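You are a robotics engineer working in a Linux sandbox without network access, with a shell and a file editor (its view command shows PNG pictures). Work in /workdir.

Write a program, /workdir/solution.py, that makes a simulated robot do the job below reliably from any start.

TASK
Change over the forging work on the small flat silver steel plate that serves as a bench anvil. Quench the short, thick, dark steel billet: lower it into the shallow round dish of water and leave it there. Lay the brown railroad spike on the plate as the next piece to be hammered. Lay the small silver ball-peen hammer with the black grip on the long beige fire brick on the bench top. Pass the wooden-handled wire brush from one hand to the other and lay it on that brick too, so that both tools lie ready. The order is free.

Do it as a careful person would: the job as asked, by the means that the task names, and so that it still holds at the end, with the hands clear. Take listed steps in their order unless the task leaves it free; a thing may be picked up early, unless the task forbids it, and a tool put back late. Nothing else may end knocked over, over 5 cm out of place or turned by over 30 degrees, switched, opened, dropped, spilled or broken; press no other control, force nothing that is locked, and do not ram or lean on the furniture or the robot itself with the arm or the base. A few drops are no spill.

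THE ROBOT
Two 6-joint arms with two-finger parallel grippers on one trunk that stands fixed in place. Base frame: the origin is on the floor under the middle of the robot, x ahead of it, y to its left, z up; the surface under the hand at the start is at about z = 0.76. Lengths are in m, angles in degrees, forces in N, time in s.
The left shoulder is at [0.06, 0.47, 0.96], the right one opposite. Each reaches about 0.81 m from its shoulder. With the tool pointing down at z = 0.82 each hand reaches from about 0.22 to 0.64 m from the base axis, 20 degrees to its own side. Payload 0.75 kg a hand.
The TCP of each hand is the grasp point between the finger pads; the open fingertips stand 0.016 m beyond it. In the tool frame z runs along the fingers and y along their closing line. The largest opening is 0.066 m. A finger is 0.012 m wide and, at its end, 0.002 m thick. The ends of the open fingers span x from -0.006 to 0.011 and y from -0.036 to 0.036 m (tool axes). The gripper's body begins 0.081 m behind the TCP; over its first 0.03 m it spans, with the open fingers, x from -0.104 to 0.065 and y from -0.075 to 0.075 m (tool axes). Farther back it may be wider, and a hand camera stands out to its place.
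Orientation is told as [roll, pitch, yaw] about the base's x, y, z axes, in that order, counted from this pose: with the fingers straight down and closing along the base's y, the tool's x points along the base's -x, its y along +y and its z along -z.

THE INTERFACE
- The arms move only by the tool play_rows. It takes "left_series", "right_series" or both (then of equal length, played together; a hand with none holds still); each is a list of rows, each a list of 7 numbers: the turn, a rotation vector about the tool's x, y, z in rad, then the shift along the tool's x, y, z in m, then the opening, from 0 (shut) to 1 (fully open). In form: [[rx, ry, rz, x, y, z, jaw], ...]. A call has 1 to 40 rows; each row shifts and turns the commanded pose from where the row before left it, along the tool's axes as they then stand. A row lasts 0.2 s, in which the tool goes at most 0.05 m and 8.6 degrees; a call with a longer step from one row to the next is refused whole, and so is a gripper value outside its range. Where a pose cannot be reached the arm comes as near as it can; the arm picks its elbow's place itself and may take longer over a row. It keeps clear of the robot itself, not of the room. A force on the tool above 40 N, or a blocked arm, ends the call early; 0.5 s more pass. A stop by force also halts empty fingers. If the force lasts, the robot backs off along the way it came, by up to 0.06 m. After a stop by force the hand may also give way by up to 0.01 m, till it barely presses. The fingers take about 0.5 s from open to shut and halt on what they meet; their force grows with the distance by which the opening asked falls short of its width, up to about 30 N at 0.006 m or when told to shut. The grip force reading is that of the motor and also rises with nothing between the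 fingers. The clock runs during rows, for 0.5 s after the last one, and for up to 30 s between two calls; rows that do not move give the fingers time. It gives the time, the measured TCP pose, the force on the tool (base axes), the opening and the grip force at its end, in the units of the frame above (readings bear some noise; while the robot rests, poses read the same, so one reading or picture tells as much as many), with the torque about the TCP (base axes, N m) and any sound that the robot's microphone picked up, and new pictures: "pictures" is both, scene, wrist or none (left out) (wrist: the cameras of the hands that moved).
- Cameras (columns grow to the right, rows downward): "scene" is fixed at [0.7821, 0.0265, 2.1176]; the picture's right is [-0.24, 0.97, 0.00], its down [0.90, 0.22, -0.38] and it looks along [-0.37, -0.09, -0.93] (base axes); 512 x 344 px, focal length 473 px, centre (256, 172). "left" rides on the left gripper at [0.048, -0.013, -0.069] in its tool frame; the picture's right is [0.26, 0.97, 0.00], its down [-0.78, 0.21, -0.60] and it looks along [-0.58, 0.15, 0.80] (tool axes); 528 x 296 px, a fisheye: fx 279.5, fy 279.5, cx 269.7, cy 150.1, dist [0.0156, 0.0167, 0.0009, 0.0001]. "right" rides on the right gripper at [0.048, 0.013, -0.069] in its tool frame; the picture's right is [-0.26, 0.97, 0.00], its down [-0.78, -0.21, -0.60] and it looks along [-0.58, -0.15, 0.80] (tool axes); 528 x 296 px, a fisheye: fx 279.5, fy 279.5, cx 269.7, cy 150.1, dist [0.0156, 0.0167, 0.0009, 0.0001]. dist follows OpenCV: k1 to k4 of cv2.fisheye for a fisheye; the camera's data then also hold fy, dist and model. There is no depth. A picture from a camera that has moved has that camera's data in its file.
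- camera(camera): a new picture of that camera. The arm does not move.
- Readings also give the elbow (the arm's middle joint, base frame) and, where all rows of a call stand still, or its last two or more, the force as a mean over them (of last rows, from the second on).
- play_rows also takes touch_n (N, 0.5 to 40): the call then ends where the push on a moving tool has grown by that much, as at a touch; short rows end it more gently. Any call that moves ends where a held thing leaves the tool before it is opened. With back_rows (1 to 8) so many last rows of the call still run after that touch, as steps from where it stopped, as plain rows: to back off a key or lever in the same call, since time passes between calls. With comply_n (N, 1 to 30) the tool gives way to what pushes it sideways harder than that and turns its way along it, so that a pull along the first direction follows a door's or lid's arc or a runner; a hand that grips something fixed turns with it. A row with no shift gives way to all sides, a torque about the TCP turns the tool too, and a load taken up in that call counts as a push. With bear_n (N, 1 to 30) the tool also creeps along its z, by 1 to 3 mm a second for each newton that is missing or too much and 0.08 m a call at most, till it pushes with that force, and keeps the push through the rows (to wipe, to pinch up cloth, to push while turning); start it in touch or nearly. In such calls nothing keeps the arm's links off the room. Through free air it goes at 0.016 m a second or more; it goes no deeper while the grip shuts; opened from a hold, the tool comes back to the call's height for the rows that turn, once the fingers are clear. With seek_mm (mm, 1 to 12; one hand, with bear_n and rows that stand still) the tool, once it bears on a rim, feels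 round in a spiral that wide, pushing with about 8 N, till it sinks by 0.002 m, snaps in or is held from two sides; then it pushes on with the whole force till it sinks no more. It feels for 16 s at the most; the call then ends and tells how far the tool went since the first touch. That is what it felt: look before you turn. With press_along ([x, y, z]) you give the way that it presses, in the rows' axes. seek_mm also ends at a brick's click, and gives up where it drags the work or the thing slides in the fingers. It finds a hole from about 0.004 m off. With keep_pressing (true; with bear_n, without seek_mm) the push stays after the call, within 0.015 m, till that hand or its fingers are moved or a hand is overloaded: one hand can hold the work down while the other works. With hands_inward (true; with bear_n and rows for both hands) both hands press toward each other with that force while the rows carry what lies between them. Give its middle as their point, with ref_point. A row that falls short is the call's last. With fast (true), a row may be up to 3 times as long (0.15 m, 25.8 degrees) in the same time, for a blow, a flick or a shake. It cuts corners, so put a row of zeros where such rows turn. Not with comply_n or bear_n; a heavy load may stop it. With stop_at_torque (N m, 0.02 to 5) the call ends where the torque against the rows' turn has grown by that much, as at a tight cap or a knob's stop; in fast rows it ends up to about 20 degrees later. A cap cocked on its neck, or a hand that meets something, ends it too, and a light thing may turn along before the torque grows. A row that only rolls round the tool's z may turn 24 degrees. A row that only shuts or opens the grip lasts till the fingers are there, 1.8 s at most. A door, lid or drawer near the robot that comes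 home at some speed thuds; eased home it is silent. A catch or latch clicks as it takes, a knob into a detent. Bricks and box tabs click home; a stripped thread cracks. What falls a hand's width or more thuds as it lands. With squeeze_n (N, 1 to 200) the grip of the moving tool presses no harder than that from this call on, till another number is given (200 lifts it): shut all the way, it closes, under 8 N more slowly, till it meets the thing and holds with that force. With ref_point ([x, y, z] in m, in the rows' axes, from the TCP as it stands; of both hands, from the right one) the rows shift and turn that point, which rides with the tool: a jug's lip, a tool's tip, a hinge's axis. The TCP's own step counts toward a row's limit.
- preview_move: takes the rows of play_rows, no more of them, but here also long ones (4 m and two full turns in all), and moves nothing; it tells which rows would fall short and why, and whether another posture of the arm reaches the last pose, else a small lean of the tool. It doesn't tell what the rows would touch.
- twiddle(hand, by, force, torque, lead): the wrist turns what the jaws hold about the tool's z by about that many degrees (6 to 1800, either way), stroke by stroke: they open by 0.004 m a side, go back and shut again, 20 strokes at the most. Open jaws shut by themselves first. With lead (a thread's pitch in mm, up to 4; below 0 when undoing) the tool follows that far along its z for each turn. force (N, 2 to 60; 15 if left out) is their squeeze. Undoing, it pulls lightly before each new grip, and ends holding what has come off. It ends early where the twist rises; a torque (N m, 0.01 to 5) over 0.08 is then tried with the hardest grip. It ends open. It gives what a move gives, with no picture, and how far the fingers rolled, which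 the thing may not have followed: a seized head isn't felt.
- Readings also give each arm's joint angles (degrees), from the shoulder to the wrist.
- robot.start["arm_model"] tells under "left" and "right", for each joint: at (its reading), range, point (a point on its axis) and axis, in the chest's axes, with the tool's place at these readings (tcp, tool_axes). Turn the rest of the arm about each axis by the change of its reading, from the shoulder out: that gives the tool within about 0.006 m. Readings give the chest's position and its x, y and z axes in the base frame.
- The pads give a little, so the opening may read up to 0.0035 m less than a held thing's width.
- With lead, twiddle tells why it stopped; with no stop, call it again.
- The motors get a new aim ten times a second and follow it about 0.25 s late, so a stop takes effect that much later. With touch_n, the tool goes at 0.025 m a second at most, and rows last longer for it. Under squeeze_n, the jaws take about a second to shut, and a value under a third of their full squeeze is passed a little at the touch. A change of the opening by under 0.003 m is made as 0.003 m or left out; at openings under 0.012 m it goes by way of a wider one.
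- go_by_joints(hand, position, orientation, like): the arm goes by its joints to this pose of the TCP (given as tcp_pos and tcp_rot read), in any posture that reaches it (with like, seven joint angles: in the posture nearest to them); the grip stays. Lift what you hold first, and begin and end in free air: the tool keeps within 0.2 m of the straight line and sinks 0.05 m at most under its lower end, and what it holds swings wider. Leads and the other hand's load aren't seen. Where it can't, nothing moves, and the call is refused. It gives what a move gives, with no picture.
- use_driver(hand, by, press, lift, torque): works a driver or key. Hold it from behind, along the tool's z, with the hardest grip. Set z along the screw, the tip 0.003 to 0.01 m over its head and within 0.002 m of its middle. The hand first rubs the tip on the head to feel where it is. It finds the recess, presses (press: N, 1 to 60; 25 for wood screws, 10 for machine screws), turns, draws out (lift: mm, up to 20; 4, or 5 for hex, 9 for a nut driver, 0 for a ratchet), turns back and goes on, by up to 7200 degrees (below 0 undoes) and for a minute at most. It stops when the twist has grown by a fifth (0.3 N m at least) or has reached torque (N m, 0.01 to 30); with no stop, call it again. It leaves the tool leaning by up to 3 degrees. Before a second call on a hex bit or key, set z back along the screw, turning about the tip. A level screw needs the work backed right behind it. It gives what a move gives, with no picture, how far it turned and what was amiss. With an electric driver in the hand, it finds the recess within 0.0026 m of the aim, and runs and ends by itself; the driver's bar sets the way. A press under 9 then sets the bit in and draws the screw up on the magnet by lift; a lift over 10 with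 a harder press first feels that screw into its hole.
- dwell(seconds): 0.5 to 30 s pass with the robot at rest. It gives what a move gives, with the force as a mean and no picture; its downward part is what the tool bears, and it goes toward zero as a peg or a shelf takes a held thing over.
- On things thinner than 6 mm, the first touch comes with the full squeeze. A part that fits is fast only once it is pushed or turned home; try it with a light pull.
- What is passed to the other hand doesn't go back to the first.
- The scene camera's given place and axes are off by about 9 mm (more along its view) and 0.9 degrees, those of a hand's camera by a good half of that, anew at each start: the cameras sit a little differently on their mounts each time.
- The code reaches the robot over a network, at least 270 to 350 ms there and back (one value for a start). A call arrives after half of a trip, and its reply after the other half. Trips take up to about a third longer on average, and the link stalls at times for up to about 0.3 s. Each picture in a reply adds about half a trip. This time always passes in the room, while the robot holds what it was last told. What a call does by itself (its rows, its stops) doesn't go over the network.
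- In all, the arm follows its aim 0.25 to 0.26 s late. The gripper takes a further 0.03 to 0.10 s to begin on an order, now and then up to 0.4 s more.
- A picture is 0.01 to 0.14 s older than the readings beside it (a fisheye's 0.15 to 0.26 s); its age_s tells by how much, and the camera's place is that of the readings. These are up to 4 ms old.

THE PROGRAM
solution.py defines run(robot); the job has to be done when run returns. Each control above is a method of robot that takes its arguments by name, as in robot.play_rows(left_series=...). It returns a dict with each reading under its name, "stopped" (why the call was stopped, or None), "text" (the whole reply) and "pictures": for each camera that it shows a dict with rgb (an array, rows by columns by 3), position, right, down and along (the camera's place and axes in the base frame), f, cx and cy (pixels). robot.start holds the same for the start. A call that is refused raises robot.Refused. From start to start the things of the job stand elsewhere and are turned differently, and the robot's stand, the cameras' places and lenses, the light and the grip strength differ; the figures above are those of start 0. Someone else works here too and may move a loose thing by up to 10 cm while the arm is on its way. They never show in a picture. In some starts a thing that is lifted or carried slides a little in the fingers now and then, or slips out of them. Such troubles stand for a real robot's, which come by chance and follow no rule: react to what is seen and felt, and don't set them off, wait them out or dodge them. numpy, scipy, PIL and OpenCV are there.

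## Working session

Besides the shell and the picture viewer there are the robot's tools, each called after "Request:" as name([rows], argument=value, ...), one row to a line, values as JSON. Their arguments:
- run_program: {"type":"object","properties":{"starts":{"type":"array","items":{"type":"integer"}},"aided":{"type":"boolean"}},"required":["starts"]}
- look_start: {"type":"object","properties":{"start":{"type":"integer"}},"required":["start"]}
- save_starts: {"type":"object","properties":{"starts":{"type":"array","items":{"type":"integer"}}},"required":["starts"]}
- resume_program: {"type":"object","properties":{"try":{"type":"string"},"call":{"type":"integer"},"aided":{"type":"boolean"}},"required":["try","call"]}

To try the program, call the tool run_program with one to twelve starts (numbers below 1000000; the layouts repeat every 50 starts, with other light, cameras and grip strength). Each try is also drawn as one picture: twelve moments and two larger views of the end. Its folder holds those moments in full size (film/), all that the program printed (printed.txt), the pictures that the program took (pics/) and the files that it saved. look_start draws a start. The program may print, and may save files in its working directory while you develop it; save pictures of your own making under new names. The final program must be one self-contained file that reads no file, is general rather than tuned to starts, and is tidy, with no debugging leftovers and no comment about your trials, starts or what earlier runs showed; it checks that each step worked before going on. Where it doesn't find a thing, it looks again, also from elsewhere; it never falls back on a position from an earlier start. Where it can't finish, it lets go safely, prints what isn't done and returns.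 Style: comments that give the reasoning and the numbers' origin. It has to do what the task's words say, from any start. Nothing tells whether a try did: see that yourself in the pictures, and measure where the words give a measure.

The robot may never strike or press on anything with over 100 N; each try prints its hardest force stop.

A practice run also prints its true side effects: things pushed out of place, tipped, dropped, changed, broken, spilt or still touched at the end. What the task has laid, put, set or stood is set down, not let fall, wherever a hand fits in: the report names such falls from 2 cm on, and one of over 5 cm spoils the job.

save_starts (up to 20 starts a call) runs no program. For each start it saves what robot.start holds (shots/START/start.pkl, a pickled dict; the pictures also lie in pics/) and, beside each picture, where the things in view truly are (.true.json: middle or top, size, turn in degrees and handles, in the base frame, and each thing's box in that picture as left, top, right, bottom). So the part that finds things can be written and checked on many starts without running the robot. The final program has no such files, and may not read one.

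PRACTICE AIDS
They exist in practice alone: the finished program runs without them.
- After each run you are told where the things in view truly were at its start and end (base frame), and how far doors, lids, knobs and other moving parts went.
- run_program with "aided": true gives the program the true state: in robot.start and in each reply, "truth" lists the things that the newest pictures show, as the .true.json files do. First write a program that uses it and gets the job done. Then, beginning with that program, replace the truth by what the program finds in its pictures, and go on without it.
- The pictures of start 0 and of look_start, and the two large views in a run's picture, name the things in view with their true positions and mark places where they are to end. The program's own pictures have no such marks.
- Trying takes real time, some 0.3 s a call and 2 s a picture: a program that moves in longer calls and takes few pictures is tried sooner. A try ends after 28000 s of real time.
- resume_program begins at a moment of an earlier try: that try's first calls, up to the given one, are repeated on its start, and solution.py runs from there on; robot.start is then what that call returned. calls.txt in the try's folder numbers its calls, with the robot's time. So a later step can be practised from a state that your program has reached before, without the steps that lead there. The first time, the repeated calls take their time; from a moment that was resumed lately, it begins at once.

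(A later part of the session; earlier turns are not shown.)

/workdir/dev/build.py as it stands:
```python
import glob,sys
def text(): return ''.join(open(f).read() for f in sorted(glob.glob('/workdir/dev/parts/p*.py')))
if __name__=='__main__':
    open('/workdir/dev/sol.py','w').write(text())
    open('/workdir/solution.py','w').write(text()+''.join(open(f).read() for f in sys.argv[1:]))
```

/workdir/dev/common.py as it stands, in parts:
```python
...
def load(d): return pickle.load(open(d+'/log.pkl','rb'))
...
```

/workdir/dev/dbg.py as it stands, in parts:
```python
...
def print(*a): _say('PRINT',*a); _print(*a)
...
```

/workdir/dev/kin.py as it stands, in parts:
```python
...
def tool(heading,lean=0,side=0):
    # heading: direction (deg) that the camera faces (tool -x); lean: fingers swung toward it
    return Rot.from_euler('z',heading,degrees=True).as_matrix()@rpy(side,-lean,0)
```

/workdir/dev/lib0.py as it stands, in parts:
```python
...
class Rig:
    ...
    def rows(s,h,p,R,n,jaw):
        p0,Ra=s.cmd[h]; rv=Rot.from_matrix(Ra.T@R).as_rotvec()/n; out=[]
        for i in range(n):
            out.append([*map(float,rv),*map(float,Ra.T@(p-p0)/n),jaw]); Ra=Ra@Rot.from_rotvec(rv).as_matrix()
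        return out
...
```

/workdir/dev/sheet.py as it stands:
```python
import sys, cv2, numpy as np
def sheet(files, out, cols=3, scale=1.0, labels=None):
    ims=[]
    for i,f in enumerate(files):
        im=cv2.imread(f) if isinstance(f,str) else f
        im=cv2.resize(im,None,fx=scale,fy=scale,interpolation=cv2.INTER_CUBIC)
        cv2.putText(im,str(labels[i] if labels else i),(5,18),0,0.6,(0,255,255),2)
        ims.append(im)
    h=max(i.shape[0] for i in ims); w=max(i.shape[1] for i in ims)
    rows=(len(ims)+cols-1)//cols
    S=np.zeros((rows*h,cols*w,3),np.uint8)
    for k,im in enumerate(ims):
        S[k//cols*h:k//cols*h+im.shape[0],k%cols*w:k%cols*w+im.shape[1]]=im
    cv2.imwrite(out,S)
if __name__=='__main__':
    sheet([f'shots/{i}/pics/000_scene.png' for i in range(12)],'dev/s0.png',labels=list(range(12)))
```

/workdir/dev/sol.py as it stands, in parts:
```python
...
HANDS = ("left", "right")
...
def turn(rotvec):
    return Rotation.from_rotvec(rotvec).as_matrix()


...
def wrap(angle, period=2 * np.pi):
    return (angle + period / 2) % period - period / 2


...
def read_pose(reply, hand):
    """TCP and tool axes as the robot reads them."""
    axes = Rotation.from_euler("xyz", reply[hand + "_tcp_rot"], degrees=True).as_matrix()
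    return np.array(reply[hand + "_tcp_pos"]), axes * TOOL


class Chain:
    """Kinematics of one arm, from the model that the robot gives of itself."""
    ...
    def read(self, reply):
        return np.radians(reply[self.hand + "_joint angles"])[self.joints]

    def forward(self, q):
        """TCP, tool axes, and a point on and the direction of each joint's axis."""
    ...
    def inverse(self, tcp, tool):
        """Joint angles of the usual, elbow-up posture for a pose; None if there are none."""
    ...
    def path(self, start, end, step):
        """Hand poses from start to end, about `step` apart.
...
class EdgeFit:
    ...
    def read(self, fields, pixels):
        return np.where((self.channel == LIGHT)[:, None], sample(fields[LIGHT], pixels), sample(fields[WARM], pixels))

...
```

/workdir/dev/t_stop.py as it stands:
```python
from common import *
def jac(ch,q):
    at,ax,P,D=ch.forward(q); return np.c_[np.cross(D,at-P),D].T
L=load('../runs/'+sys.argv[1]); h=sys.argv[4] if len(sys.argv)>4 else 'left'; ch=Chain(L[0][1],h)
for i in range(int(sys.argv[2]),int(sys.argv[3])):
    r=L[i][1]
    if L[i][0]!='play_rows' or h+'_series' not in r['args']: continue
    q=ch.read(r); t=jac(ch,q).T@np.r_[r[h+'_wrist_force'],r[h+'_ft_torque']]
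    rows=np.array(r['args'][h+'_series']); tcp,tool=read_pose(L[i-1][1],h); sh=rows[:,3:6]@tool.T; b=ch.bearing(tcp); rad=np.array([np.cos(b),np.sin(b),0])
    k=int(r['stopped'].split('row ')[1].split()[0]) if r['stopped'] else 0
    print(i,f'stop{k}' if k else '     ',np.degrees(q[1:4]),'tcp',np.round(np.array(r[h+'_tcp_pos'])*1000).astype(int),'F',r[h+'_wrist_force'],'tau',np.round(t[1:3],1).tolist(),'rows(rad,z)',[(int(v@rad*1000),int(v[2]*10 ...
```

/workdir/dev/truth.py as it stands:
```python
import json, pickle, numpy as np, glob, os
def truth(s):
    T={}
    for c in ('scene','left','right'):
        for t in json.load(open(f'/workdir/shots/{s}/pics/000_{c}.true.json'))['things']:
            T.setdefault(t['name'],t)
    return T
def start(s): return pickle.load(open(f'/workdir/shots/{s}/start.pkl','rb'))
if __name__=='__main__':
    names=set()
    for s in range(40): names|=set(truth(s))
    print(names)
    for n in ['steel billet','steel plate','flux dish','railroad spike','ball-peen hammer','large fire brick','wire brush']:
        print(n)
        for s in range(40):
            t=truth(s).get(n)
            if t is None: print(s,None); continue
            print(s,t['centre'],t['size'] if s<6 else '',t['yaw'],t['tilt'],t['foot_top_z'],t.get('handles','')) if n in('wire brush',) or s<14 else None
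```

```bash
cd /workdir/dev && sed -i "s/tcp,tool=read_pose(L\[i-1\]\[1\],h)/tcp,tool=read_pose([x for m,x in L[:i] if h+'_tcp_rot' in x][-1],h)/" t_stop.py && python3 t_stop.py 013_start52 88 100; echo;  python3 t_stop.py 013_start52 124 140; echo; python3 t_stop.py 013_start66 88 95; echo;  python3 t_stop.py 013_start75 90 104; echo; python3 t_stop.py 013_start80 128 146;  python3 - <<'EOF'
import sys; sys.path.insert(0,'/workdir/dev')
from common import *
L=load('../runs/013_start66'); print(L[96][1]['text'])
EOF
```

```text
88       [51.7 64.7 28.3] tcp [425 -28 792] F [3.1, -3.0, 5.1] tau [-3.5, -2.7] rows(rad,z) [(0, -7), (0, 0), (0, 0)] 3
89       [51.7 64.7 28.4] tcp [425 -28 792] F [3.6, -2.9, 6.1] tau [-4.1, -3.1] rows(rad,z) [(0, 0), (0, 0), (0, 0)] 3
90       [50.4 63.8 26.1] tcp [414 -20 804] F [1.7, -3.1, -14.4] tau [7.8, 3.4] rows(rad,z) [(0, 11), (0, 11), (0, 11), (0, 11), (0, 11)] 7
91 stop3 [50.  62.  24.8] tcp [420 -23 816] F [-14.1, 16.0, -2.5] tau [4.2, 6.7] rows(rad,z) [(14, 42), (0, 0), (0, 0)] 3
92 stop3 [50.  62.9 24.8] tcp [419 -21 812] F [-13.9, 15.4, -1.5] tau [3.6, 6.3] rows(rad,z) [(10, 46), (2, 10), (3, 10), (0, 0), (0, 0)] 5
93 stop5 [49.8 62.7 24.6] tcp [418 -20 814] F [0.2, -0.7, -2.2] tau [0.9, 0.2] rows(rad,z) [(4, 32), (5, 32), (4, 2), (4, 2), (0, 0)] 6
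94 stop5 [49.5 62.  24. ] tcp [419 -20 820] F [-6.3, 6.5, -1.9] tau [2.1, 2.9] rows(rad,z) [(4, 32), (5, 32), (5, 1), (5, 1), (0, 0)] 6
95 stop5 [49.4 61.6 23.4] tcp [420 -19 822] F [-5.0, 5.6, -2.6] tau [2.6, 3.0] rows(rad,z) [(4, 32), (5, 32), (4, -1), (4, -1), (0, 0)] 6
96 stop3 [49.2 64.2 23.1] tcp [436  -4 811] F [-9.2, 8.9, -1.4] tau [2.5, 4.1] rows(rad,z) [(11, 34), (3, -1), (4, -1), (5, -1), (6, -1)] 8
97 stop3 [49.  66.  22.6] tcp [452   8 805] F [-7.2, 6.9, -1.7] tau [2.4, 3.5] rows(rad,z) [(12, 36), (4, 0), (5, 0), (6, 0), (6, 0)] 7
98 stop5 [48.7 66.5 21.7] tcp [453  18 804] F [-10.1, 9.2, -2.0] tau [3.2, 4.7] rows(rad,z) [(4, 32), (5, 32), (4, -4), (4, -4), (5, -4)] 8
99 stop5 [48.5 66.  20.6] tcp [470  27 808] F [-3.9, 3.8, -1.9] tau [2.1, 2.5] rows(rad,z) [(4, 32), (5, 32), (5, -4), (6, -4), (6, -4)] 8

124       [51.6 65.7 17.6] tcp [531  49 789] F [4.5, -3.5, 5.2] tau [-3.8, -3.2] rows(rad,z) [(-1, -5), (0, 0), (0, 0)] 3
125       [52.  65.9 18.6] tcp [528  49 784] F [-0.9, -0.2, 4.1] tau [-2.8, -1.6] rows(rad,z) [(-2, -4), (0, 0), (0, 0)] 3
126       [52.  66.  18.4] tcp [529  50 783] F [7.4, -4.2, 4.9] tau [-4.2, -4.0] rows(rad,z) [(0, 0), (0, 0), (0, 0)] 3
127       [49.6 65.8 16.4] tcp [516  58 799] F [0.4, 0.0, -14.1] tau [8.2, 4.4] rows(rad,z) [(0, 10), (0, 10), (0, 10), (0, 10), (0, 10)] 8
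128       [49.5 63.8 15.5] tcp [524  54 812] F [20.5, -17.4, -27.7] tau [12.9, 1.5] rows(rad,z) [(16, 45), (0, 0), (0, 0)] 3
129 stop2 [49.4 63.4 15.5] tcp [526  53 815] F [6.5, -4.9, -1.5] tau [-0.1, -1.8] rows(rad,z) [(9, 30), (0, 0), (0, 0)] 3
130 stop5 [49.3 62.9 15.3] tcp [527  52 818] F [7.3, -5.5, -1.3] tau [-0.4, -2.1] rows(rad,z) [(8, 35), (10, 34), (2, 9), (2, 9), (0, 0)] 6
131 stop4 [49.3 60.2 14.2] tcp [529  51 831] F [-7.7, 6.3, -2.0] tau [2.3, 3.3] rows(rad,z) [(8, 45), (10, 44), (0, -1), (0, -1), (0, 0)] 6
132 stop5 [49.2 58.  13.8] tcp [531  49 842] F [-10.4, 8.5, -3.7] tau [3.8, 4.8] rows(rad,z) [(8, 44), (10, 44), (0, -4), (0, -4), (0, -4)] 7
133 stop4 [49.2 55.1 13. ] tcp [534  48 856] F [-4.3, 3.1, -2.9] tau [2.0, 2.0] rows(rad,z) [(8, 45), (10, 44), (-1, -6), (-1, -6), (-1, -6)] 8
134 stop3 [49.1 58.  14.1] tcp [535  47 845] F [-20.1, 15.7, -3.5] tau [4.8, 7.8] rows(rad,z) [(12, 43), (-5, -15), (-6, -15), (0, 0), (0, 0)] 5
135 stop3 [49.  60.7 15.2] tcp [535  47 835] F [-16.6, 13.1, -4.8] tau [5.4, 7.3] rows(rad,z) [(11, 47), (-5, -11), (-5, -11), (0, 0), (0, 0)] 5
136 stop5 [49.  57.8 14.4] tcp [538  45 849] F [-19.1, 14.8, -4.2] tau [5.1, 7.6] rows(rad,z) [(8, 44), (10, 44), (-6, -18), (-6, -18), (-6, -18)] 7
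137 stop5 [48.9 53.7 13.9] tcp [544  39 872] F [-18.2, 14.9, -5.4] tau [5.3, 7.5] rows(rad,z) [(8, 44), (10, 44), (-5, -17), (-6, -17), (-6, -17)] 8
138       [46.  66.3 17.4] tcp [535  46 844] F [23.5, -17.1, -9.5] tau [3.1, -4.2] rows(rad,z) [(8, 44), (10, 44), (-6, -18), (-6, -18), (-6, -18)] 9
139       [45.9 66.4 17.7] tcp [536  46 845] F [18.7, -14.6, -7.8] tau [2.7, -3.3] rows(rad,z) [(0, -5), (0, 0), (0, 0)] 3

88       [59.5 51.8 30.2] tcp [416 -81 786] F [-12.0, 15.9, 4.9] tau [0.3, 3.7] rows(rad,z) [(0, 0), (0, 0), (0, 0)] 3
89       [58.6 51.1 27.4] tcp [408 -70 791] F [5.9, -7.5, -18.7] tau [10.1, 3.7] rows(rad,z) [(0, 10), (0, 10), (0, 10), (0, 10), (0, 10)] 8
90 stop3 [58.6 49.9 26.5] tcp [412 -72 798] F [6.1, -6.6, -1.0] tau [-0.6, -1.8] rows(rad,z) [(9, 27), (10, 27), (0, 0), (0, 0)] 4
91 stop6 [58.6 49.6 26.4] tcp [413 -73 800] F [-0.2, -0.4, -1.1] tau [0.4, 0.0] rows(rad,z) [(7, 29), (8, 29), (3, 9), (3, 9), (3, 9)] 8
92 stop5 [58.6 48.  25.1] tcp [411 -71 805] F [6.6, -8.0, -1.2] tau [-0.7, -2.1] rows(rad,z) [(6, 39), (7, 39), (3, 5), (3, 6), (3, 6)] 7
93 stop4 [58.6 46.7 24. ] tcp [410 -68 809] F [-8.0, 9.2, -1.6] tau [2.6, 3.4] rows(rad,z) [(6, 39), (7, 39), (4, 3), (4, 3), (4, 4)] 7
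94 stop5 [58.6 44.4 23. ] tcp [410 -69 819] F [-4.9, 6.3, -0.3] tau [1.4, 2.2] rows(rad,z) [(6, 39), (7, 39), (4, 1), (4, 1), (4, 1)] 8

90       [53.  62.3 25.6] tcp [419 -30 787] F [-2.3, 2.7, 5.3] tau [-2.3, -0.4] rows(rad,z) [(0, 0), (0, 0), (0, 0)] 3
91       [51.5 61.1 23. ] tcp [414 -22 803] F [0.3, -0.6, -12.7] tau [7.2, 3.7] rows(rad,z) [(0, 10), (0, 10), (0, 10), (0, 10), (0, 10)] 7
92       [50.9 60.8 23. ] tcp [416 -24 811] F [16.5, -19.8, -24.8] tau [11.5, 1.1] rows(rad,z) [(11, 38), (0, 0), (0, 0)] 3
93 stop2 [50.9 60.3 22.9] tcp [418 -26 814] F [2.1, -2.8, -1.2] tau [-0.1, -0.9] rows(rad,z) [(8, 24), (0, 0), (0, 0)] 3
94 stop4 [50.7 61.2 23. ] tcp [418 -25 812] F [-4.8, 3.9, -2.1] tau [1.9, 2.2] rows(rad,z) [(8, 34), (10, 33), (2, 9), (2, 9), (0, 0)] 6
95 stop4 [50.5 60.1 22.3] tcp [418 -25 818] F [1.4, -1.0, -0.6] tau [-0.2, -0.6] rows(rad,z) [(7, 44), (10, 44), (3, 0), (0, 0), (0, 0)] 5
96 stop4 [50.5 58.9 21.6] tcp [418 -24 823] F [-3.1, 2.4, -1.4] tau [1.1, 1.3] rows(rad,z) [(7, 44), (10, 44), (1, -3), (1, -3), (0, 0)] 6
97 stop4 [50.4 57.8 20.9] tcp [418 -24 829] F [3.9, -4.3, -1.1] tau [-0.4, -1.5] rows(rad,z) [(7, 44), (10, 44), (1, -3), (1, -3), (1, -3)] 7
98 stop3 [50.  63.  21.4] tcp [406 -12 805] F [-15.0, 15.9, -2.6] tau [4.6, 7.1] rows(rad,z) [(0, 29), (0, 29), (-16, 0), (-16, 1), (-16, 1)] 10
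99 stop3 [48.6 68.  22.3] tcp [397  -3 794] F [-13.3, 15.0, -1.2] tau [3.8, 6.6] rows(rad,z) [(0, 31), (1, 31), (-16, 4), (-16, 5), (-16, 5)] 9
100 stop4 [48.  68.1 21.7] tcp [394   0 798] F [-14.4, 15.2, -1.3] tau [3.9, 6.8] rows(rad,z) [(7, 45), (10, 44), (-14, 0), (-14, 1), (-14, 1)] 10
101 stop4 [47.  68.5 21.1] tcp [391   3 805] F [-13.0, 14.5, -3.8] tau [4.9, 7.0] rows(rad,z) [(7, 45), (10, 44), (-14, 0), (-14, 0), (-14, 0)] 10
102 stop4 [44.  69.6 21. ] tcp [389   3 828] F [-10.8, 11.2, -3.6] tau [3.9, 5.7] rows(rad,z) [(7, 44), (10, 44), (-13, -1), (-13, 0), (-13, 0)] 10
103       [ 23.4 101.2  32.8] tcp [332  41 870] F [12.4, -13.6, -9.0] tau [3.2, -3.0] rows(rad,z) [(0, 29), (2, 29), (-13, 0), (-13, 1), (-13, 1)] 9

128       [58.6 53.9 31.8] tcp [420 -72 785] F [-6.5, 5.8, 3.4] tau [-0.8, 1.1] rows(rad,z) [(2, 1), (0, 0), (0, 0)] 3
129       [58.7 53.8 31.8] tcp [420 -72 785] F [-10.4, 11.8, 5.1] tau [-0.8, 2.3] rows(rad,z) [(0, 0), (0, 0), (0, 0)] 3
130 stop9 [57.6 53.1 27.9] tcp [409 -57 790] F [-0.3, 0.9, 1.0] tau [-0.1, 0.3] rows(rad,z) [(0, 11), (0, 11), (0, 11), (0, 11), (0, 11)] 12
131 stop7 [57.2 54.2 27.7] tcp [407 -52 787] F [-9.7, 10.9, 0.2] tau [2.2, 3.9] rows(rad,z) [(0, 4), (1, 11), (2, 11), (2, 11), (2, 11)] 12
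132       [51.9 51.2 26. ] tcp [418 -62 859] F [0.8, -0.7, -12.5] tau [7.6, 4.0] rows(rad,z) [(-2, 23), (2, 10), (3, 10), (3, 10), (3, 10)] 11
133       [51.9 47.4 25.8] tcp [421 -71 881] F [14.9, -15.3, -17.7] tau [9.5, 1.7] rows(rad,z) [(10, 42), (0, 0), (0, 0)] 3
134 stop3 [51.8 47.1 25.1] tcp [420 -71 883] F [4.4, -6.2, 0.9] tau [-0.8, -1.6] rows(rad,z) [(1, 20), (0, 0), (0, 0)] 3
135 stop3 [51.8 47.4 25. ] tcp [420 -70 881] F [4.5, -4.8, 0.5] tau [-0.5, -1.2] rows(rad,z) [(3, 33), (4, 33), (0, 9), (0, 0), (0, 0)] 5
136 stop5 [52.  43.6 23.8] tcp [420 -70 897] F [-18.4, 20.9, -6.1] tau [5.5, 7.6] rows(rad,z) [(3, 43), (4, 43), (0, -4), (0, -4), (0, 0)] 6
137 stop7 [49.  45.4 24.2] tcp [423 -74 922] F [-16.1, 18.0, -7.3] tau [5.4, 7.1] rows(rad,z) [(3, 43), (4, 43), (0, -8), (0, -8), (0, -8)] 7
138       [48.1 45.5 24.8] tcp [423 -76 934] F [22.5, -27.2, -3.9] tau [2.0, -4.5] rows(rad,z) [(3, 44), (5, 44), (-1, -10), (-1, -10), (-1, -10)] 9
139       [47.9 48.7 25.4] tcp [420 -71 917] F [14.1, -18.6, -2.4] tau [0.8, -3.5] rows(rad,z) [(-7, -31), (0, 0), (0, 0)] 3
140 stop3 [46.7 56.8 24.9] tcp [414 -48 880] F [-15.2, 16.2, -4.7] tau [4.4, 6.8] rows(rad,z) [(-19, 0), (-19, 0), (-19, 0), (-19, -1), (-19, -1)] 9
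141 stop3 [45.9 63.5 24.4] tcp [407 -26 848] F [-11.9, 13.1, -3.8] tau [4.3, 6.2] rows(rad,z) [(-15, 28), (-16, 3), (-16, 3), (-16, 2), (-16, 2)] 9
142 stop4 [44.3 65.3 23.1] tcp [401 -13 851] F [-10.6, 12.2, -4.1] tau [4.3, 6.1] rows(rad,z) [(0, 28), (0, 28), (-15, 4), (-15, 4), (-15, 4)] 10
143       [21.5 92.6 19.2] tcp [396  87 914] F [15.1, -13.7, -7.6] tau [3.3, -3.2] rows(rad,z) [(0, 28), (0, 28), (-13, 3), (-13, 3), (-13, 3)] 10
t: 208.9
left_tcp_pos: [0.3952, -0.0601, 0.7942]
left_tcp_rot: [-4.7, -25.2, -94.2]
left_wrist_force: [-18.4, 21.0, -2.1]
left_ft_torque: [-0.27, -0.09, 0.11]
left_grip_width: 0.0277
left_grasp_force: 33.2
left_joint angles: [51.3, 58.4, 0.0, 49.4, 24.0, 58.8, -54.1]
left_elbow: [0.239, 0.2461, 1.0659]
right_tcp_pos: [0.0961, -0.225, 1.0367]
right_tcp_rot: [-4.4, 2.1, 79.6]
right_wrist_force: [-1.5, -1.5, 1.2]
right_ft_torque: [-0.1, -0.04, -0.03]
right_grip_width: 0.0659
right_grasp_force: 0.1
right_joint angles: [85.0, -19.3, 0.0, 114.4, -4.2, 87.4, 5.5]
right_elbow: [0.0561, -0.513, 1.263]
left joints allow a turn about the tool's z of: [120.0, -230.0]
chest position: [-0.0001, 0.0001, 0.96]
chest axes: [[1.0, 0.0, -0.0001], [0.0, 1.0, 0.0], [0.0001, 0.0, 1.0]]
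stops so far: 7, the hardest at 40 N
stopped in row 3 (left hand): the force on the tool passed its limit at 40 N (the readings are from after the stop); the commanded pose is now the measured one
```

```bash
cd /workdir && sed -n 86,94p runs/013_start52/calls.txt | cut -c1-200; python3 - <<'EOF'
import sys; sys.path.insert(0,'/workdir/dev')
from common import *
L=load('runs/013_start52'); print([ (i,L[i][1]['t']) for i in range(87,92)]); print(L[0][1].keys()); print(L[89][1]['text'])
EOF
cat > solution.py <<'EOF'
import numpy as np
def show(tag,r):
    print(tag,r['t'],r['left_tcp_pos'],r['left_tcp_rot'],r['left_joint angles'],r['left_wrist_force'],r['left_grip_width'],r['stopped'])
def run(robot):
    r=robot.start; show('start',r); p=np.array(r['left_tcp_pos']); rot=r['left_tcp_rot']
    for tag,q in (('up',p+[0,0,.06]),('up2',p+[0,0,.075]),('up3',p+[0,0,.09]),('in',p+[-.06,.09,.09]),('back',p+[0,0,.09]),('in2',p+[-.02,.03,.09]),('in3',p+[-.0,.2,.09])):
        try:
            r=robot.go_by_joints(hand='left',position=q.tolist(),orientation=rot,like=r['left_joint angles']); show(tag+str(np.round(q,3)),r)
        except robot.Refused as e: print(tag,'refused',e)
    print(r['text'])
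EOF
```

```text
86 186.3 s camera
87 188.8 s play_rows
88 190.2 s play_rows
89 191.8 s play_rows
90 194.2 s play_rows
91 195.7 s play_rows
92 197.1 s play_rows
93 198.8 s play_rows
94 200.7 s play_rows
[(87, 188.8), (88, 190.2), (89, 191.8), (90, 194.2), (91, 195.7)]
dict_keys(['stopped', 'text', 't', 'left_tcp_pos', 'left_tcp_rot', 'left_wrist_force', 'left_ft_torque', 'left_grip_width', 'left_grasp_force', 'left_joint angles', 'left_elbow', 'right_tcp_pos', 'right_tcp_rot', 'right_wrist_force', 'right_ft_torque', 'right_grip_width', 'right_grasp_force', 'right_joint angles', 'right_elbow', 'chest position', 'chest axes', 'truth', 'pictures', 'arm_model'])
t: 191.8
left_tcp_pos: [0.4246, -0.0277, 0.7919]
left_tcp_rot: [0.4, -29.6, -91.0]
left_wrist_force: [3.6, -2.9, 6.1]
left_mean force: [1.23, -0.76, 5.86]
left_ft_torque: [0.35, 0.21, -0.24]
left_grip_width: 0.0279
left_grasp_force: 20.9
left_joint angles: [47.6, 51.7, 0.0, 64.7, 28.4, 44.6, -60.4]
left_elbow: [0.2441, 0.269, 1.0989]
right_tcp_pos: [0.0893, -0.2257, 1.0155]
right_tcp_rot: [0.4, 1.0, 77.0]
right_wrist_force: [0.6, 3.2, -1.5]
right_mean force: [0.29, 2.74, -1.56]
right_ft_torque: [0.02, -0.02, 0.02]
right_grip_width: 0.066
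right_grasp_force: 0.1
right_joint angles: [82.7, -20.1, 0.0, 119.1, 0.5, 81.9, 5.6]
right_elbow: [0.0539, -0.517, 1.2619]
left joints allow a turn about the tool's z of: [110.0, -230.0]
chest position: [-0.0002, 0.0001, 0.9598]
chest axes: [[1.0, 0.0, 0.0001], [0.0, 1.0, 0.0], [-0.0001, 0.0, 1.0]]
```

Request:
resume_program(try="013_start52", call=89, aided=true)

```text
start 52: the program ran to its end; ended at 202 s after 7 calls; force stops 1, the hardest at 40 N; side effects: billet is still touched; picture: runs/014_start52/film.png
truly, at the start (base frame, m): steel billet middle [0.42, -0.03, 0.779], turned -90.0 degrees; flux dish middle [0.425, 0.22, 0.781], turned 7.0 degrees; railroad spike middle [0.335, -0.031, 0.768], turned -93.0 degrees; steel plate middle [0.42, -0.03, 0.764], turned -90.0 degrees; ball-peen hammer middle [0.31, -0.344, 0.77], turned -90.0 degrees; large fire brick middle [0.55, -0.313, 0.792], turned -21.0 degrees; wire brush middle [0.27, 0.1, 0.78], turned -90.0 degrees; right bench drawer middle [0.378, -0.37, 0.644], slid to 0.0 (shut 0.0, open 0.33)
truly, at the end (base frame, m): steel billet middle [0.415, 0.174, 0.843], turned -91.0 degrees; flux dish middle [0.425, 0.22, 0.781], turned 7.0 degrees; railroad spike middle [0.335, -0.031, 0.768], turned -93.0 degrees; steel plate middle [0.42, -0.03, 0.764], turned -90.0 degrees; ball-peen hammer middle [0.543, -0.272, 0.833], turned 159.0 degrees; large fire brick middle [0.55, -0.313, 0.792], turned -21.0 degrees; wire brush middle [0.566, -0.351, 0.844], turned 159.0 degrees; left bench drawer middle [0.378, 0.41, 0.644], slid to 0.0 (shut 0.0, open 0.33); pipe wrench middle [0.728, 0.115, 0.773], turned -90.0 degrees; wrench nut middle [0.753, -0.015, 0.777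], turned to -0.0 degrees (shut -1080.0, open 2700.0); wrench jaw middle [0.738, -0.068, 0.777], slid to -0.0 (shut -0.012, open 0.03)
truly, parts that move: right bench drawer slides from 0 (shut) to 330 (open) mm: 0 at the start, 0 to 0 on the way, 0 at the end; wrench jaw slides from -12 (shut) to 30 (open) mm: -0 at the start, -0 to -0 on the way, -0 at the end; wrench nut turns from -1080 (shut) to 2700 (open) degrees: -0 at the start, -0 to -0 on the way, -0 at the end; box jaw tongs rein turns from -7 (shut) to 28 (open) degrees: -0.1 at the start, -0.1 to -0.1 on the way, -0.1 at the end; left bench drawer slides from 0 (shut) to 330 (open) mm: 0 at the start, 0 to 0 on the way, 0 at the end
start 191.8 [0.4248, -0.0279, 0.792] [0.4, -29.6, -91.0] [47.6, 51.7, 0.0, 64.7, 28.4, 44.6, -60.4] [4.5, -2.2, 6.2] 0.0279 None
up[ 0.425 -0.028  0.852] 193.1 [0.4159, -0.0178, 0.8035] [-3.1, -25.9, -89.5] [47.6, 50.3, 0.0, 63.9, 25.3, 50.8, -56.2] [0.5, -0.3, -12.8] 0.0279 None
up2[ 0.425 -0.028  0.867] 194.1 [0.4164, -0.0186, 0.8191] [-3.1, -26.0, -89.5] [47.6, 49.0, 0.0, 63.2, 24.6, 52.7, -55.2] [-0.2, -0.3, -13.5] 0.0279 None
up3[ 0.425 -0.028  0.882] 195.2 [0.4167, -0.0191, 0.8334] [-3.1, -25.9, -89.6] [47.6, 48.0, 0.0, 62.3, 24.0, 54.5, -54.2] [0.2, -0.3, -13.9] 0.0279 None
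in[0.365 0.062 0.882] 196.9 [0.3596, 0.0669, 0.8513] [-2.5, -26.6, -89.9] [45.5, 27.6, 0.0, 96.5, 30.7, 42.3, -65.6] [14.0, -14.3, -10.3] 0.0279 None
back[ 0.425 -0.028  0.882] 198.6 [0.4223, -0.0218, 0.8657] [-0.9, -28.3, -90.4] [47.4, 44.8, 0.0, 62.5, 24.3, 54.4, -54.5] [-16.6, 19.0, -2.5] 0.0279 None
in2[0.405 0.002 0.882] 200.2 [0.3971, 0.0105, 0.8171] [-4.6, -24.3, -89.3] [47.0, 43.6, 0.0, 73.7, 25.8, 50.4, -57.8] [-13.1, 14.4, -3.6] 0.0279 stopped (left hand): the force on the tool passed its limit at 40 N (the readings are from after the stop); the commanded pose is now the measured one
in3[0.425 0.172 0.882] 201.7 [0.4193, 0.1752, 0.8557] [-2.8, -27.6, -90.0] [28.7, 24.4, 0.0, 101.6, 35.1, 48.4, -84.5] [17.2, -9.5, -10.0] 0.0279 None
t: 201.7
left_tcp_pos: [0.4193, 0.1752, 0.8557]
left_tcp_rot: [-2.8, -27.6, -90.0]
left_wrist_force: [17.2, -9.5, -10.0]
left_ft_torque: [0.14, 0.31, -0.24]
left_grip_width: 0.0279
left_grasp_force: 21.0
left_joint angles: [28.7, 24.4, 0.0, 101.6, 35.1, 48.4, -84.5]
left_elbow: [0.2161, 0.3839, 1.2088]
right_tcp_pos: [0.0895, -0.2255, 1.0162]
right_tcp_rot: [0.4, 0.8, 77.0]
right_wrist_force: [-0.9, -2.3, -1.8]
right_ft_torque: [0.27, -0.09, -0.02]
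right_grip_width: 0.066
right_grasp_force: 0.0
right_joint angles: [82.7, -20.1, 0.0, 119.1, 0.5, 81.9, 5.6]
right_elbow: [0.0538, -0.5169, 1.262]
chest position: [-0.0001, 0.0001, 0.9598]
chest axes: [[1.0, 0.0, -0.0001], [0.0, 1.0, 0.0], [0.0001, 0.0, 1.0]]
stops so far: 1, the hardest at 40 N
```

```bash
cd /workdir/dev && cat > t_kp.py <<'EOF'
from common import *
def jac(ch,q):
    at,ax,P,D=ch.forward(q); return np.c_[np.cross(D,at-P),D].T
def series(d,h):
    L=load('../runs/'+d); ch=Chain(L[0][1],h); tcp,tool=read_pose(L[0][1],h); out=[]
    for i,(m,r) in enumerate(L):
        if m!='play_rows' or h+'_series' not in r['args']: continue
        for row in np.array(r['args'][h+'_series']):
            tcp=tcp+tool@row[3:6]; tool=tool@turn(row[:3])
        if r['stopped']: tcp,tool=read_pose(r,h)
        aim=ch.inverse(tcp,tool); q=ch.read(r); q2=ch.inverse(*read_pose(r,h))
        if aim is None or q2 is None: continue
        out.append((i,q,wrap(q2-aim),jac(ch,q).T@np.r_[r[h+'_wrist_force'],r[h+'_ft_torque']],bool(r['stopped']),r))
    return out
if __name__=='__main__':
    S=series(sys.argv[1],'left')
    for i,q,e,t,st,r in S:
        if int(sys.argv[2])<=i<int(sys.argv[3]): print(i,'*' if st else ' ',np.degrees(q[1:5]),'err',np.degrees(e),'tau',np.round(t,1).tolist(),r['left_wrist_force'],r['left_ft_torque'])
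    E=np.degrees([s[2] for s in S if not s[4]]); T=np.array([s[3] for s in S if not s[4]])
    for j in range(6): k=np.polyfit(E[:,j],T[:,j],1); print(j,np.round(k,2).tolist(),np.round(np.std(T[:,j]-np.polyval(k,E[:,j])),2))
EOF
python3 t_kp.py 013_start52 112 131
```

```text
112   [46.3 68.  17.2 39.5] err [ 0.   0.9  1.3  0.7 -1.  -0.5] tau [-0.2, 5.1, 2.7, -0.2, 0.3, 0.1] [0.5, -0.2, -8.8] [-0.23, -0.27, 0.13]
113   [-21.1 119.2   0.7  81. ] err [ 1.5 -0.6  0.8 -1.4 -0.9  1.9] tau [-0.3, -0.3, -4.6, -0.2, -3.2, -0.0] [2.6, -13.6, 2.7] [-0.41, -0.05, -0.04]
115   [42.4 62.1  7.4 63. ] err [-0.2 -2.4  2.4  0.4 -1.3 -0.4] tau [0.9, 1.7, 5.9, -0.1, 4.3, -0.0] [-18.5, 13.1, 0.3] [0.04, -0.15, -0.01]
117   [46.3 66.  16.5 40.2] err [-0.1 -1.8  0.8  0.  -0.7  0.1] tau [-0.6, -3.9, -3.1, 0.0, -0.9, -0.1] [4.3, -2.3, 5.9] [0.35, 0.28, -0.13]
118   [47.7 66.2 17.1 38.7] err [-0.1 -1.8  0.5  0.2 -0.4  0. ] tau [-0.1, -3.6, -2.7, 0.1, -0.7, -0.1] [3.0, -2.1, 5.5] [0.31, 0.27, -0.15]
119   [49.8 65.7 17.3 39.3] err [ 0.  -1.5  0.8  0.3 -0.3 -0.3] tau [0.2, 0.3, 4.1, -0.2, 2.8, 0.0] [-14.1, 12.1, 3.9] [-0.14, -0.11, 0.05]
120   [49.8 65.7 17.1 39.1] err [-0.  -1.1  0.8  0.6 -0.3 -0.4] tau [-0.1, 0.2, 2.3, -0.1, 1.8, 0.0] [-7.3, 7.0, 2.6] [0.03, 0.25, -0.07]
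121   [49.8 65.6 17.1 39.2] err [-0.  -0.8  0.9  0.7 -0.3 -0.2] tau [0.5, 2.2, 4.8, -0.2, 2.7, 0.0] [-13.6, 10.8, 0.2] [-0.22, -0.3, 0.12]
123   [51.5 65.5 17.5 37. ] err [ 0.1 -1.5  0.6  0.   0.1  0.3] tau [-0.1, -0.4, 3.0, -0.1, 2.5, 0.1] [-10.5, 9.8, 5.2] [0.11, 0.45, -0.08]
124   [51.6 65.7 17.6 36.1] err [ 0.2 -1.9  0.6 -0.1 -0.5  0.4] tau [-0.1, -3.8, -3.2, 0.2, -1.0, -0.1] [4.5, -3.5, 5.2] [0.3, 0.32, -0.14]
125   [52.  65.9 18.6 36.1] err [ 0.2 -1.8  0.6  0.7 -0.8 -0.2] tau [0.4, -2.8, -1.6, 0.1, -0.6, -0.1] [-0.9, -0.2, 4.1] [-0.09, -0.37, 0.09]
126   [52.  66.  18.4 36.1] err [ 0.2 -1.8  0.6  0.4 -0.8  0. ] tau [-1.1, -4.2, -4.0, 0.3, -1.5, 0.1] [7.4, -4.2, 4.9] [0.11, 0.38, -0.09]
127   [49.6 65.8 16.4 43.1] err [ 0.1  2.   1.4  0.5 -0.5 -0.3] tau [-0.3, 8.2, 4.4, -0.4, 0.5, 0.0] [0.4, 0.0, -14.1] [-0.3, -0.27, 0.11]
128   [49.5 63.8 15.5 43.9] err [-0.   4.7  1.7  0.3 -0.5 -0.3] tau [-0.5, 12.9, 1.5, -0.6, -3.2, -0.0] [20.5, -17.4, -27.7] [-0.08, -0.4, 0.11]
129 * [49.4 63.4 15.5 43.9] err [0. 0. 0. 0. 0. 0.] tau [-0.5, -0.1, -1.8, 0.1, -1.3, 0.1] [6.5, -4.9, -1.5] [0.03, 0.1, 0.03]
130 * [49.3 62.9 15.3 44.2] err [0. 0. 0. 0. 0. 0.] tau [-0.5, -0.4, -2.1, 0.1, -1.5, 0.1] [7.3, -5.5, -1.3] [0.03, 0.12, 0.01]
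0 [0.11, -0.02] 0.69
1 [2.0, 0.54] 2.25
2 [2.42, 0.57] 3.06
3 [0.05, -0.08] 0.22
4 [0.26, 0.19] 2.18
5 [-0.01, -0.02] 0.06
```

```bash
cd /workdir/dev && cat > t_kp2.py <<'EOF'
from t_kp import *
import os
for d in sorted(glob.glob('../runs/01[23]*')):
    d=os.path.basename(d); line=d[-7:]
    for h in HANDS:
        S=series(d,h); rows=[]
        for a,b in zip(S,S[1:]):
            if b[4] or a[4]: continue
            rows.append((b[0],*np.degrees([b[1][1],b[1][1]-a[1][1],b[2][1],b[2][2]]),b[5][h+'_grip_width']))
        R=np.array(rows); k=R[:,3].argmax(); up=R[(R[:,2]<-.7)&(R[:,2]>-8)&(R[:,5]>.033)&(R[:,1]>25)]
        line+=f' | {h[0]} moving-up err {np.median(up[:,3]):.1f} max err {R[k,3]:.1f} at call {R[k,0]:.0f} q {R[k,1]:.0f} dq {R[k,2]:.1f} elb {R[k,4]:.1f} w {R[k,5]:.3f}'
    print(line)
EOF
python3 t_kp2.py; python3 t_kp.py 013_start67 88 104 | cut -c1-90;  python3 t_kp.py 013_start75 89 93 | cut -c1-150
```

```text
_start1 | l moving-up err 1.4 max err 3.7 at call 96 q 48 dq -2.3 elb 0.2 w 0.028 | r moving-up err 2.1 max err 2.2 at call 81 q 49 dq -0.9 elb -0.5 w 0.047
start12 | l moving-up err 0.8 max err 8.1 at call 110 q 41 dq -0.7 elb -7.6 w 0.066 | r moving-up err 1.7 max err 2.2 at call 96 q 43 dq -1.3 elb -0.6 w 0.047
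start15 | l moving-up err 1.8 max err 1.9 at call 57 q 23 dq -1.2 elb 0.7 w 0.029 | r moving-up err 1.4 max err 2.7 at call 100 q 31 dq -2.4 elb 0.3 w 0.028
_start2 | l moving-up err 1.9 max err 4.0 at call 143 q 51 dq -0.1 elb 0.3 w 0.028 | r moving-up err 1.7 max err 3.3 at call 176 q 36 dq -1.8 elb -0.2 w 0.016
start23 | l moving-up err 1.3 max err 1.9 at call 131 q 16 dq -2.1 elb -0.0 w 0.028 | r moving-up err 1.7 max err 2.5 at call 104 q 42 dq -1.8 elb 0.1 w 0.028
start35 | l moving-up err 1.9 max err 4.3 at call 103 q 45 dq -1.5 elb -0.7 w 0.028 | r moving-up err 2.1 max err 2.4 at call 82 q 40 dq -1.3 elb -0.2 w 0.048
_start4 | l moving-up err 1.8 max err 2.7 at call 157 q 40 dq -2.7 elb 0.8 w 0.028 | r moving-up err 2.1 max err 2.2 at call 34 q 24 dq -17.3 elb 0.1 w 0.021
_start5 | l moving-up err 2.1 max err 3.7 at call 140 q 50 dq -1.2 elb -0.0 w 0.028 | r moving-up err 1.5 max err 2.5 at call 163 q 29 dq -1.2 elb -0.1 w 0.016
_start7 | l moving-up err 2.2 max err 3.6 at call 105 q 51 dq -1.3 elb 1.2 w 0.028 | r moving-up err nan max err 1.8 at call 76 q 17 dq -1.9 elb 0.1 w 0.029
_start9 | l moving-up err 2.5 max err 3.8 at call 109 q 40 dq -2.2 elb -0.1 w 0.028 | r moving-up err 2.2 max err 2.2 at call 38 q 33 dq -1.6 elb -0.6 w 0.039
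start50 | l moving-up err nan max err 1.7 at call 63 q 27 dq -11.7 elb -0.1 w 0.057 | r moving-up err 2.3 max err 2.8 at call 93 q 32 dq -2.6 elb 0.5 w 0.028
start52 | l moving-up err 1.5 max err 5.2 at call 235 q 49 dq -0.2 elb -0.0 w 0.028 | r moving-up err 2.1 max err 2.8 at call 347 q 38 dq -0.7 elb 0.1 w 0.016
start53 | l moving-up err 1.8 max err 2.8 at call 90 q 42 dq -1.6 elb 0.5 w 0.028 | r moving-up err 2.1 max err 2.3 at call 77 q 47 dq -1.6 elb -0.0 w 0.047
start56 | l moving-up err 1.8 max err 2.9 at call 91 q 38 dq -2.3 elb -0.5 w 0.028 | r moving-up err 1.8 max err 1.9 at call 78 q 44 dq -1.3 elb 0.1 w 0.047
start60 | l moving-up err 1.8 max err 2.4 at call 149 q 41 dq -2.3 elb -0.0 w 0.015 | r moving-up err 1.8 max err 2.0 at call 80 q 22 dq -4.4 elb 0.2 w 0.029
start66 | l moving-up err 1.4 max err 4.1 at call 89 q 59 dq -0.9 elb 0.7 w 0.028 | r moving-up err 2.3 max err 2.4 at call 73 q 43 dq -1.9 elb 0.3 w 0.047
start67 | l moving-up err 1.7 max err 3.0 at call 99 q 52 dq -1.8 elb 0.6 w 0.028 | r moving-up err 2.1 max err 2.1 at call 29 q 30 dq -2.6 elb -0.1 w 0.038
start70 | l moving-up err 1.8 max err 3.3 at call 99 q 47 dq -2.3 elb -0.4 w 0.028 | r moving-up err 2.0 max err 2.3 at call 76 q 46 dq -1.7 elb -0.4 w 0.047
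start71 | l moving-up err 2.4 max err 2.9 at call 97 q 45 dq -1.7 elb 0.6 w 0.028 | r moving-up err 2.1 max err 2.2 at call 84 q 48 dq -1.8 elb 0.7 w 0.046
start75 | l moving-up err 1.1 max err 5.9 at call 92 q 51 dq -0.6 elb 0.5 w 0.028 | r moving-up err 2.0 max err 2.5 at call 161 q 49 dq -2.5 elb -0.3 w 0.033
start80 | l moving-up err 1.6 max err 4.1 at call 133 q 52 dq 0.0 elb 1.9 w 0.028 | r moving-up err 2.2 max err 2.6 at call 180 q 51 dq -2.6 elb -0.1 w 0.034
start87 | l moving-up err 1.9 max err 2.2 at call 114 q 27 dq -2.7 elb 0.6 w 0.028 | r moving-up err 2.2 max err 2.9 at call 91 q 48 dq -0.7 elb 0.4 w 0.028
92   [41.5 65.1  2.1 63.1] err [ 0.2 -0.4  0.6 -0.1 -0.6  0.3] tau [0.7, 2.9, 6.7, 0.0, 4.
94   [49.6 61.3 21.4 51.7] err [ 0.2 -0.3  0.2 -0.2  0.5  0.1] tau [1.8, 1.1, 5.3, -0.2, 4
95   [50.9 61.2 22.  50.1] err [ 0.2 -0.4 -0.  -0.1  0.3  0.1] tau [1.0, -2.4, -0.2, 0.2, 
97   [53.3 61.2 22.8 47.8] err [ 0.2 -0.4 -0.2 -0.3  0.4  0.5] tau [0.5, -1.4, 0.3, 0.0, 1
98   [53.4 61.2 23.3 47.8] err [ 0.1 -0.3 -0.3  0.1  0.5 -0. ] tau [0.7, -1.4, 1.4, -0.0, 
99   [51.6 60.9 21.2 53. ] err [ 0.   3.   0.6  0.3 -0.1 -0.3] tau [-0.3, 8.2, 4.8, -0.8, 
100   [48.5 59.2 20.9 54.1] err [ 0.1  2.8  0.5  0.   0.3 -0.2] tau [0.2, 7.3, 3.7, -0.4, 
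101   [37.9 77.9 26.6 48.2] err [ 0.2  2.7 -0.1  0.   0.5 -0.1] tau [-1.5, 3.2, -4.0, -0.0
0 [0.54, 0.04] 0.59
1 [2.19, 0.06] 1.6
2 [6.74, -0.47] 1.98
3 [-0.01, -0.07] 0.41
4 [0.69, -0.01] 1.8
5 [-0.01, -0.01] 0.06
89   [52.9 62.4 25.6 47.4] err [ 0.1 -0.5  0.2  0.1  0.1 -0.4] tau [1.0, -1.3, 1.1, 0.0, 1.6, -0.0] [-5.8, 5.7, 4.9] [0.25, 0.18, -0.13]
90   [53.  62.3 25.6 47.4] err [ 0.1 -0.5  0.3  0.1  0.1 -0.3] tau [0.3, -2.3, -0.4, -0.0, 0.7, -0.1] [-2.3, 2.7, 5.3] [0.34, 0.09, -0.16]
91   [51.5 61.1 23.  53.2] err [ 0.1  3.1  0.1 -0.4  0.3 -0.1] tau [-0.1, 7.2, 3.7, -0.6, 0.0, 0.0] [0.3, -0.6, -12.7] [-0.28, -0.19, 0.14]
92   [50.9 60.8 23.  53.2] err [-0.1  5.9  0.5 -0.1  0.4 -0.3] tau [-1.0, 11.5, 1.1, -0.8, -3.5, -0.0] [16.5, -19.8, -24.8] [0.2, 0.17, -0.11]
0 [1.0, 0.02] 0.61
1 [2.05, 0.61] 1.47
2 [3.48, 1.13] 2.29
3 [0.03, -0.08] 0.26
4 [0.31, 0.11] 1.87
5 [0.01, -0.02] 0.05
numpy/_core/fromnumeric.py:3860: RuntimeWarning: Mean of empty slice.
  return _methods._mean(a, axis=axis, dtype=dtype,
numpy/_core/_methods.py:144: RuntimeWarning: invalid value encountered in scalar divide
  ret = ret.dtype.type(ret / rcount)
```

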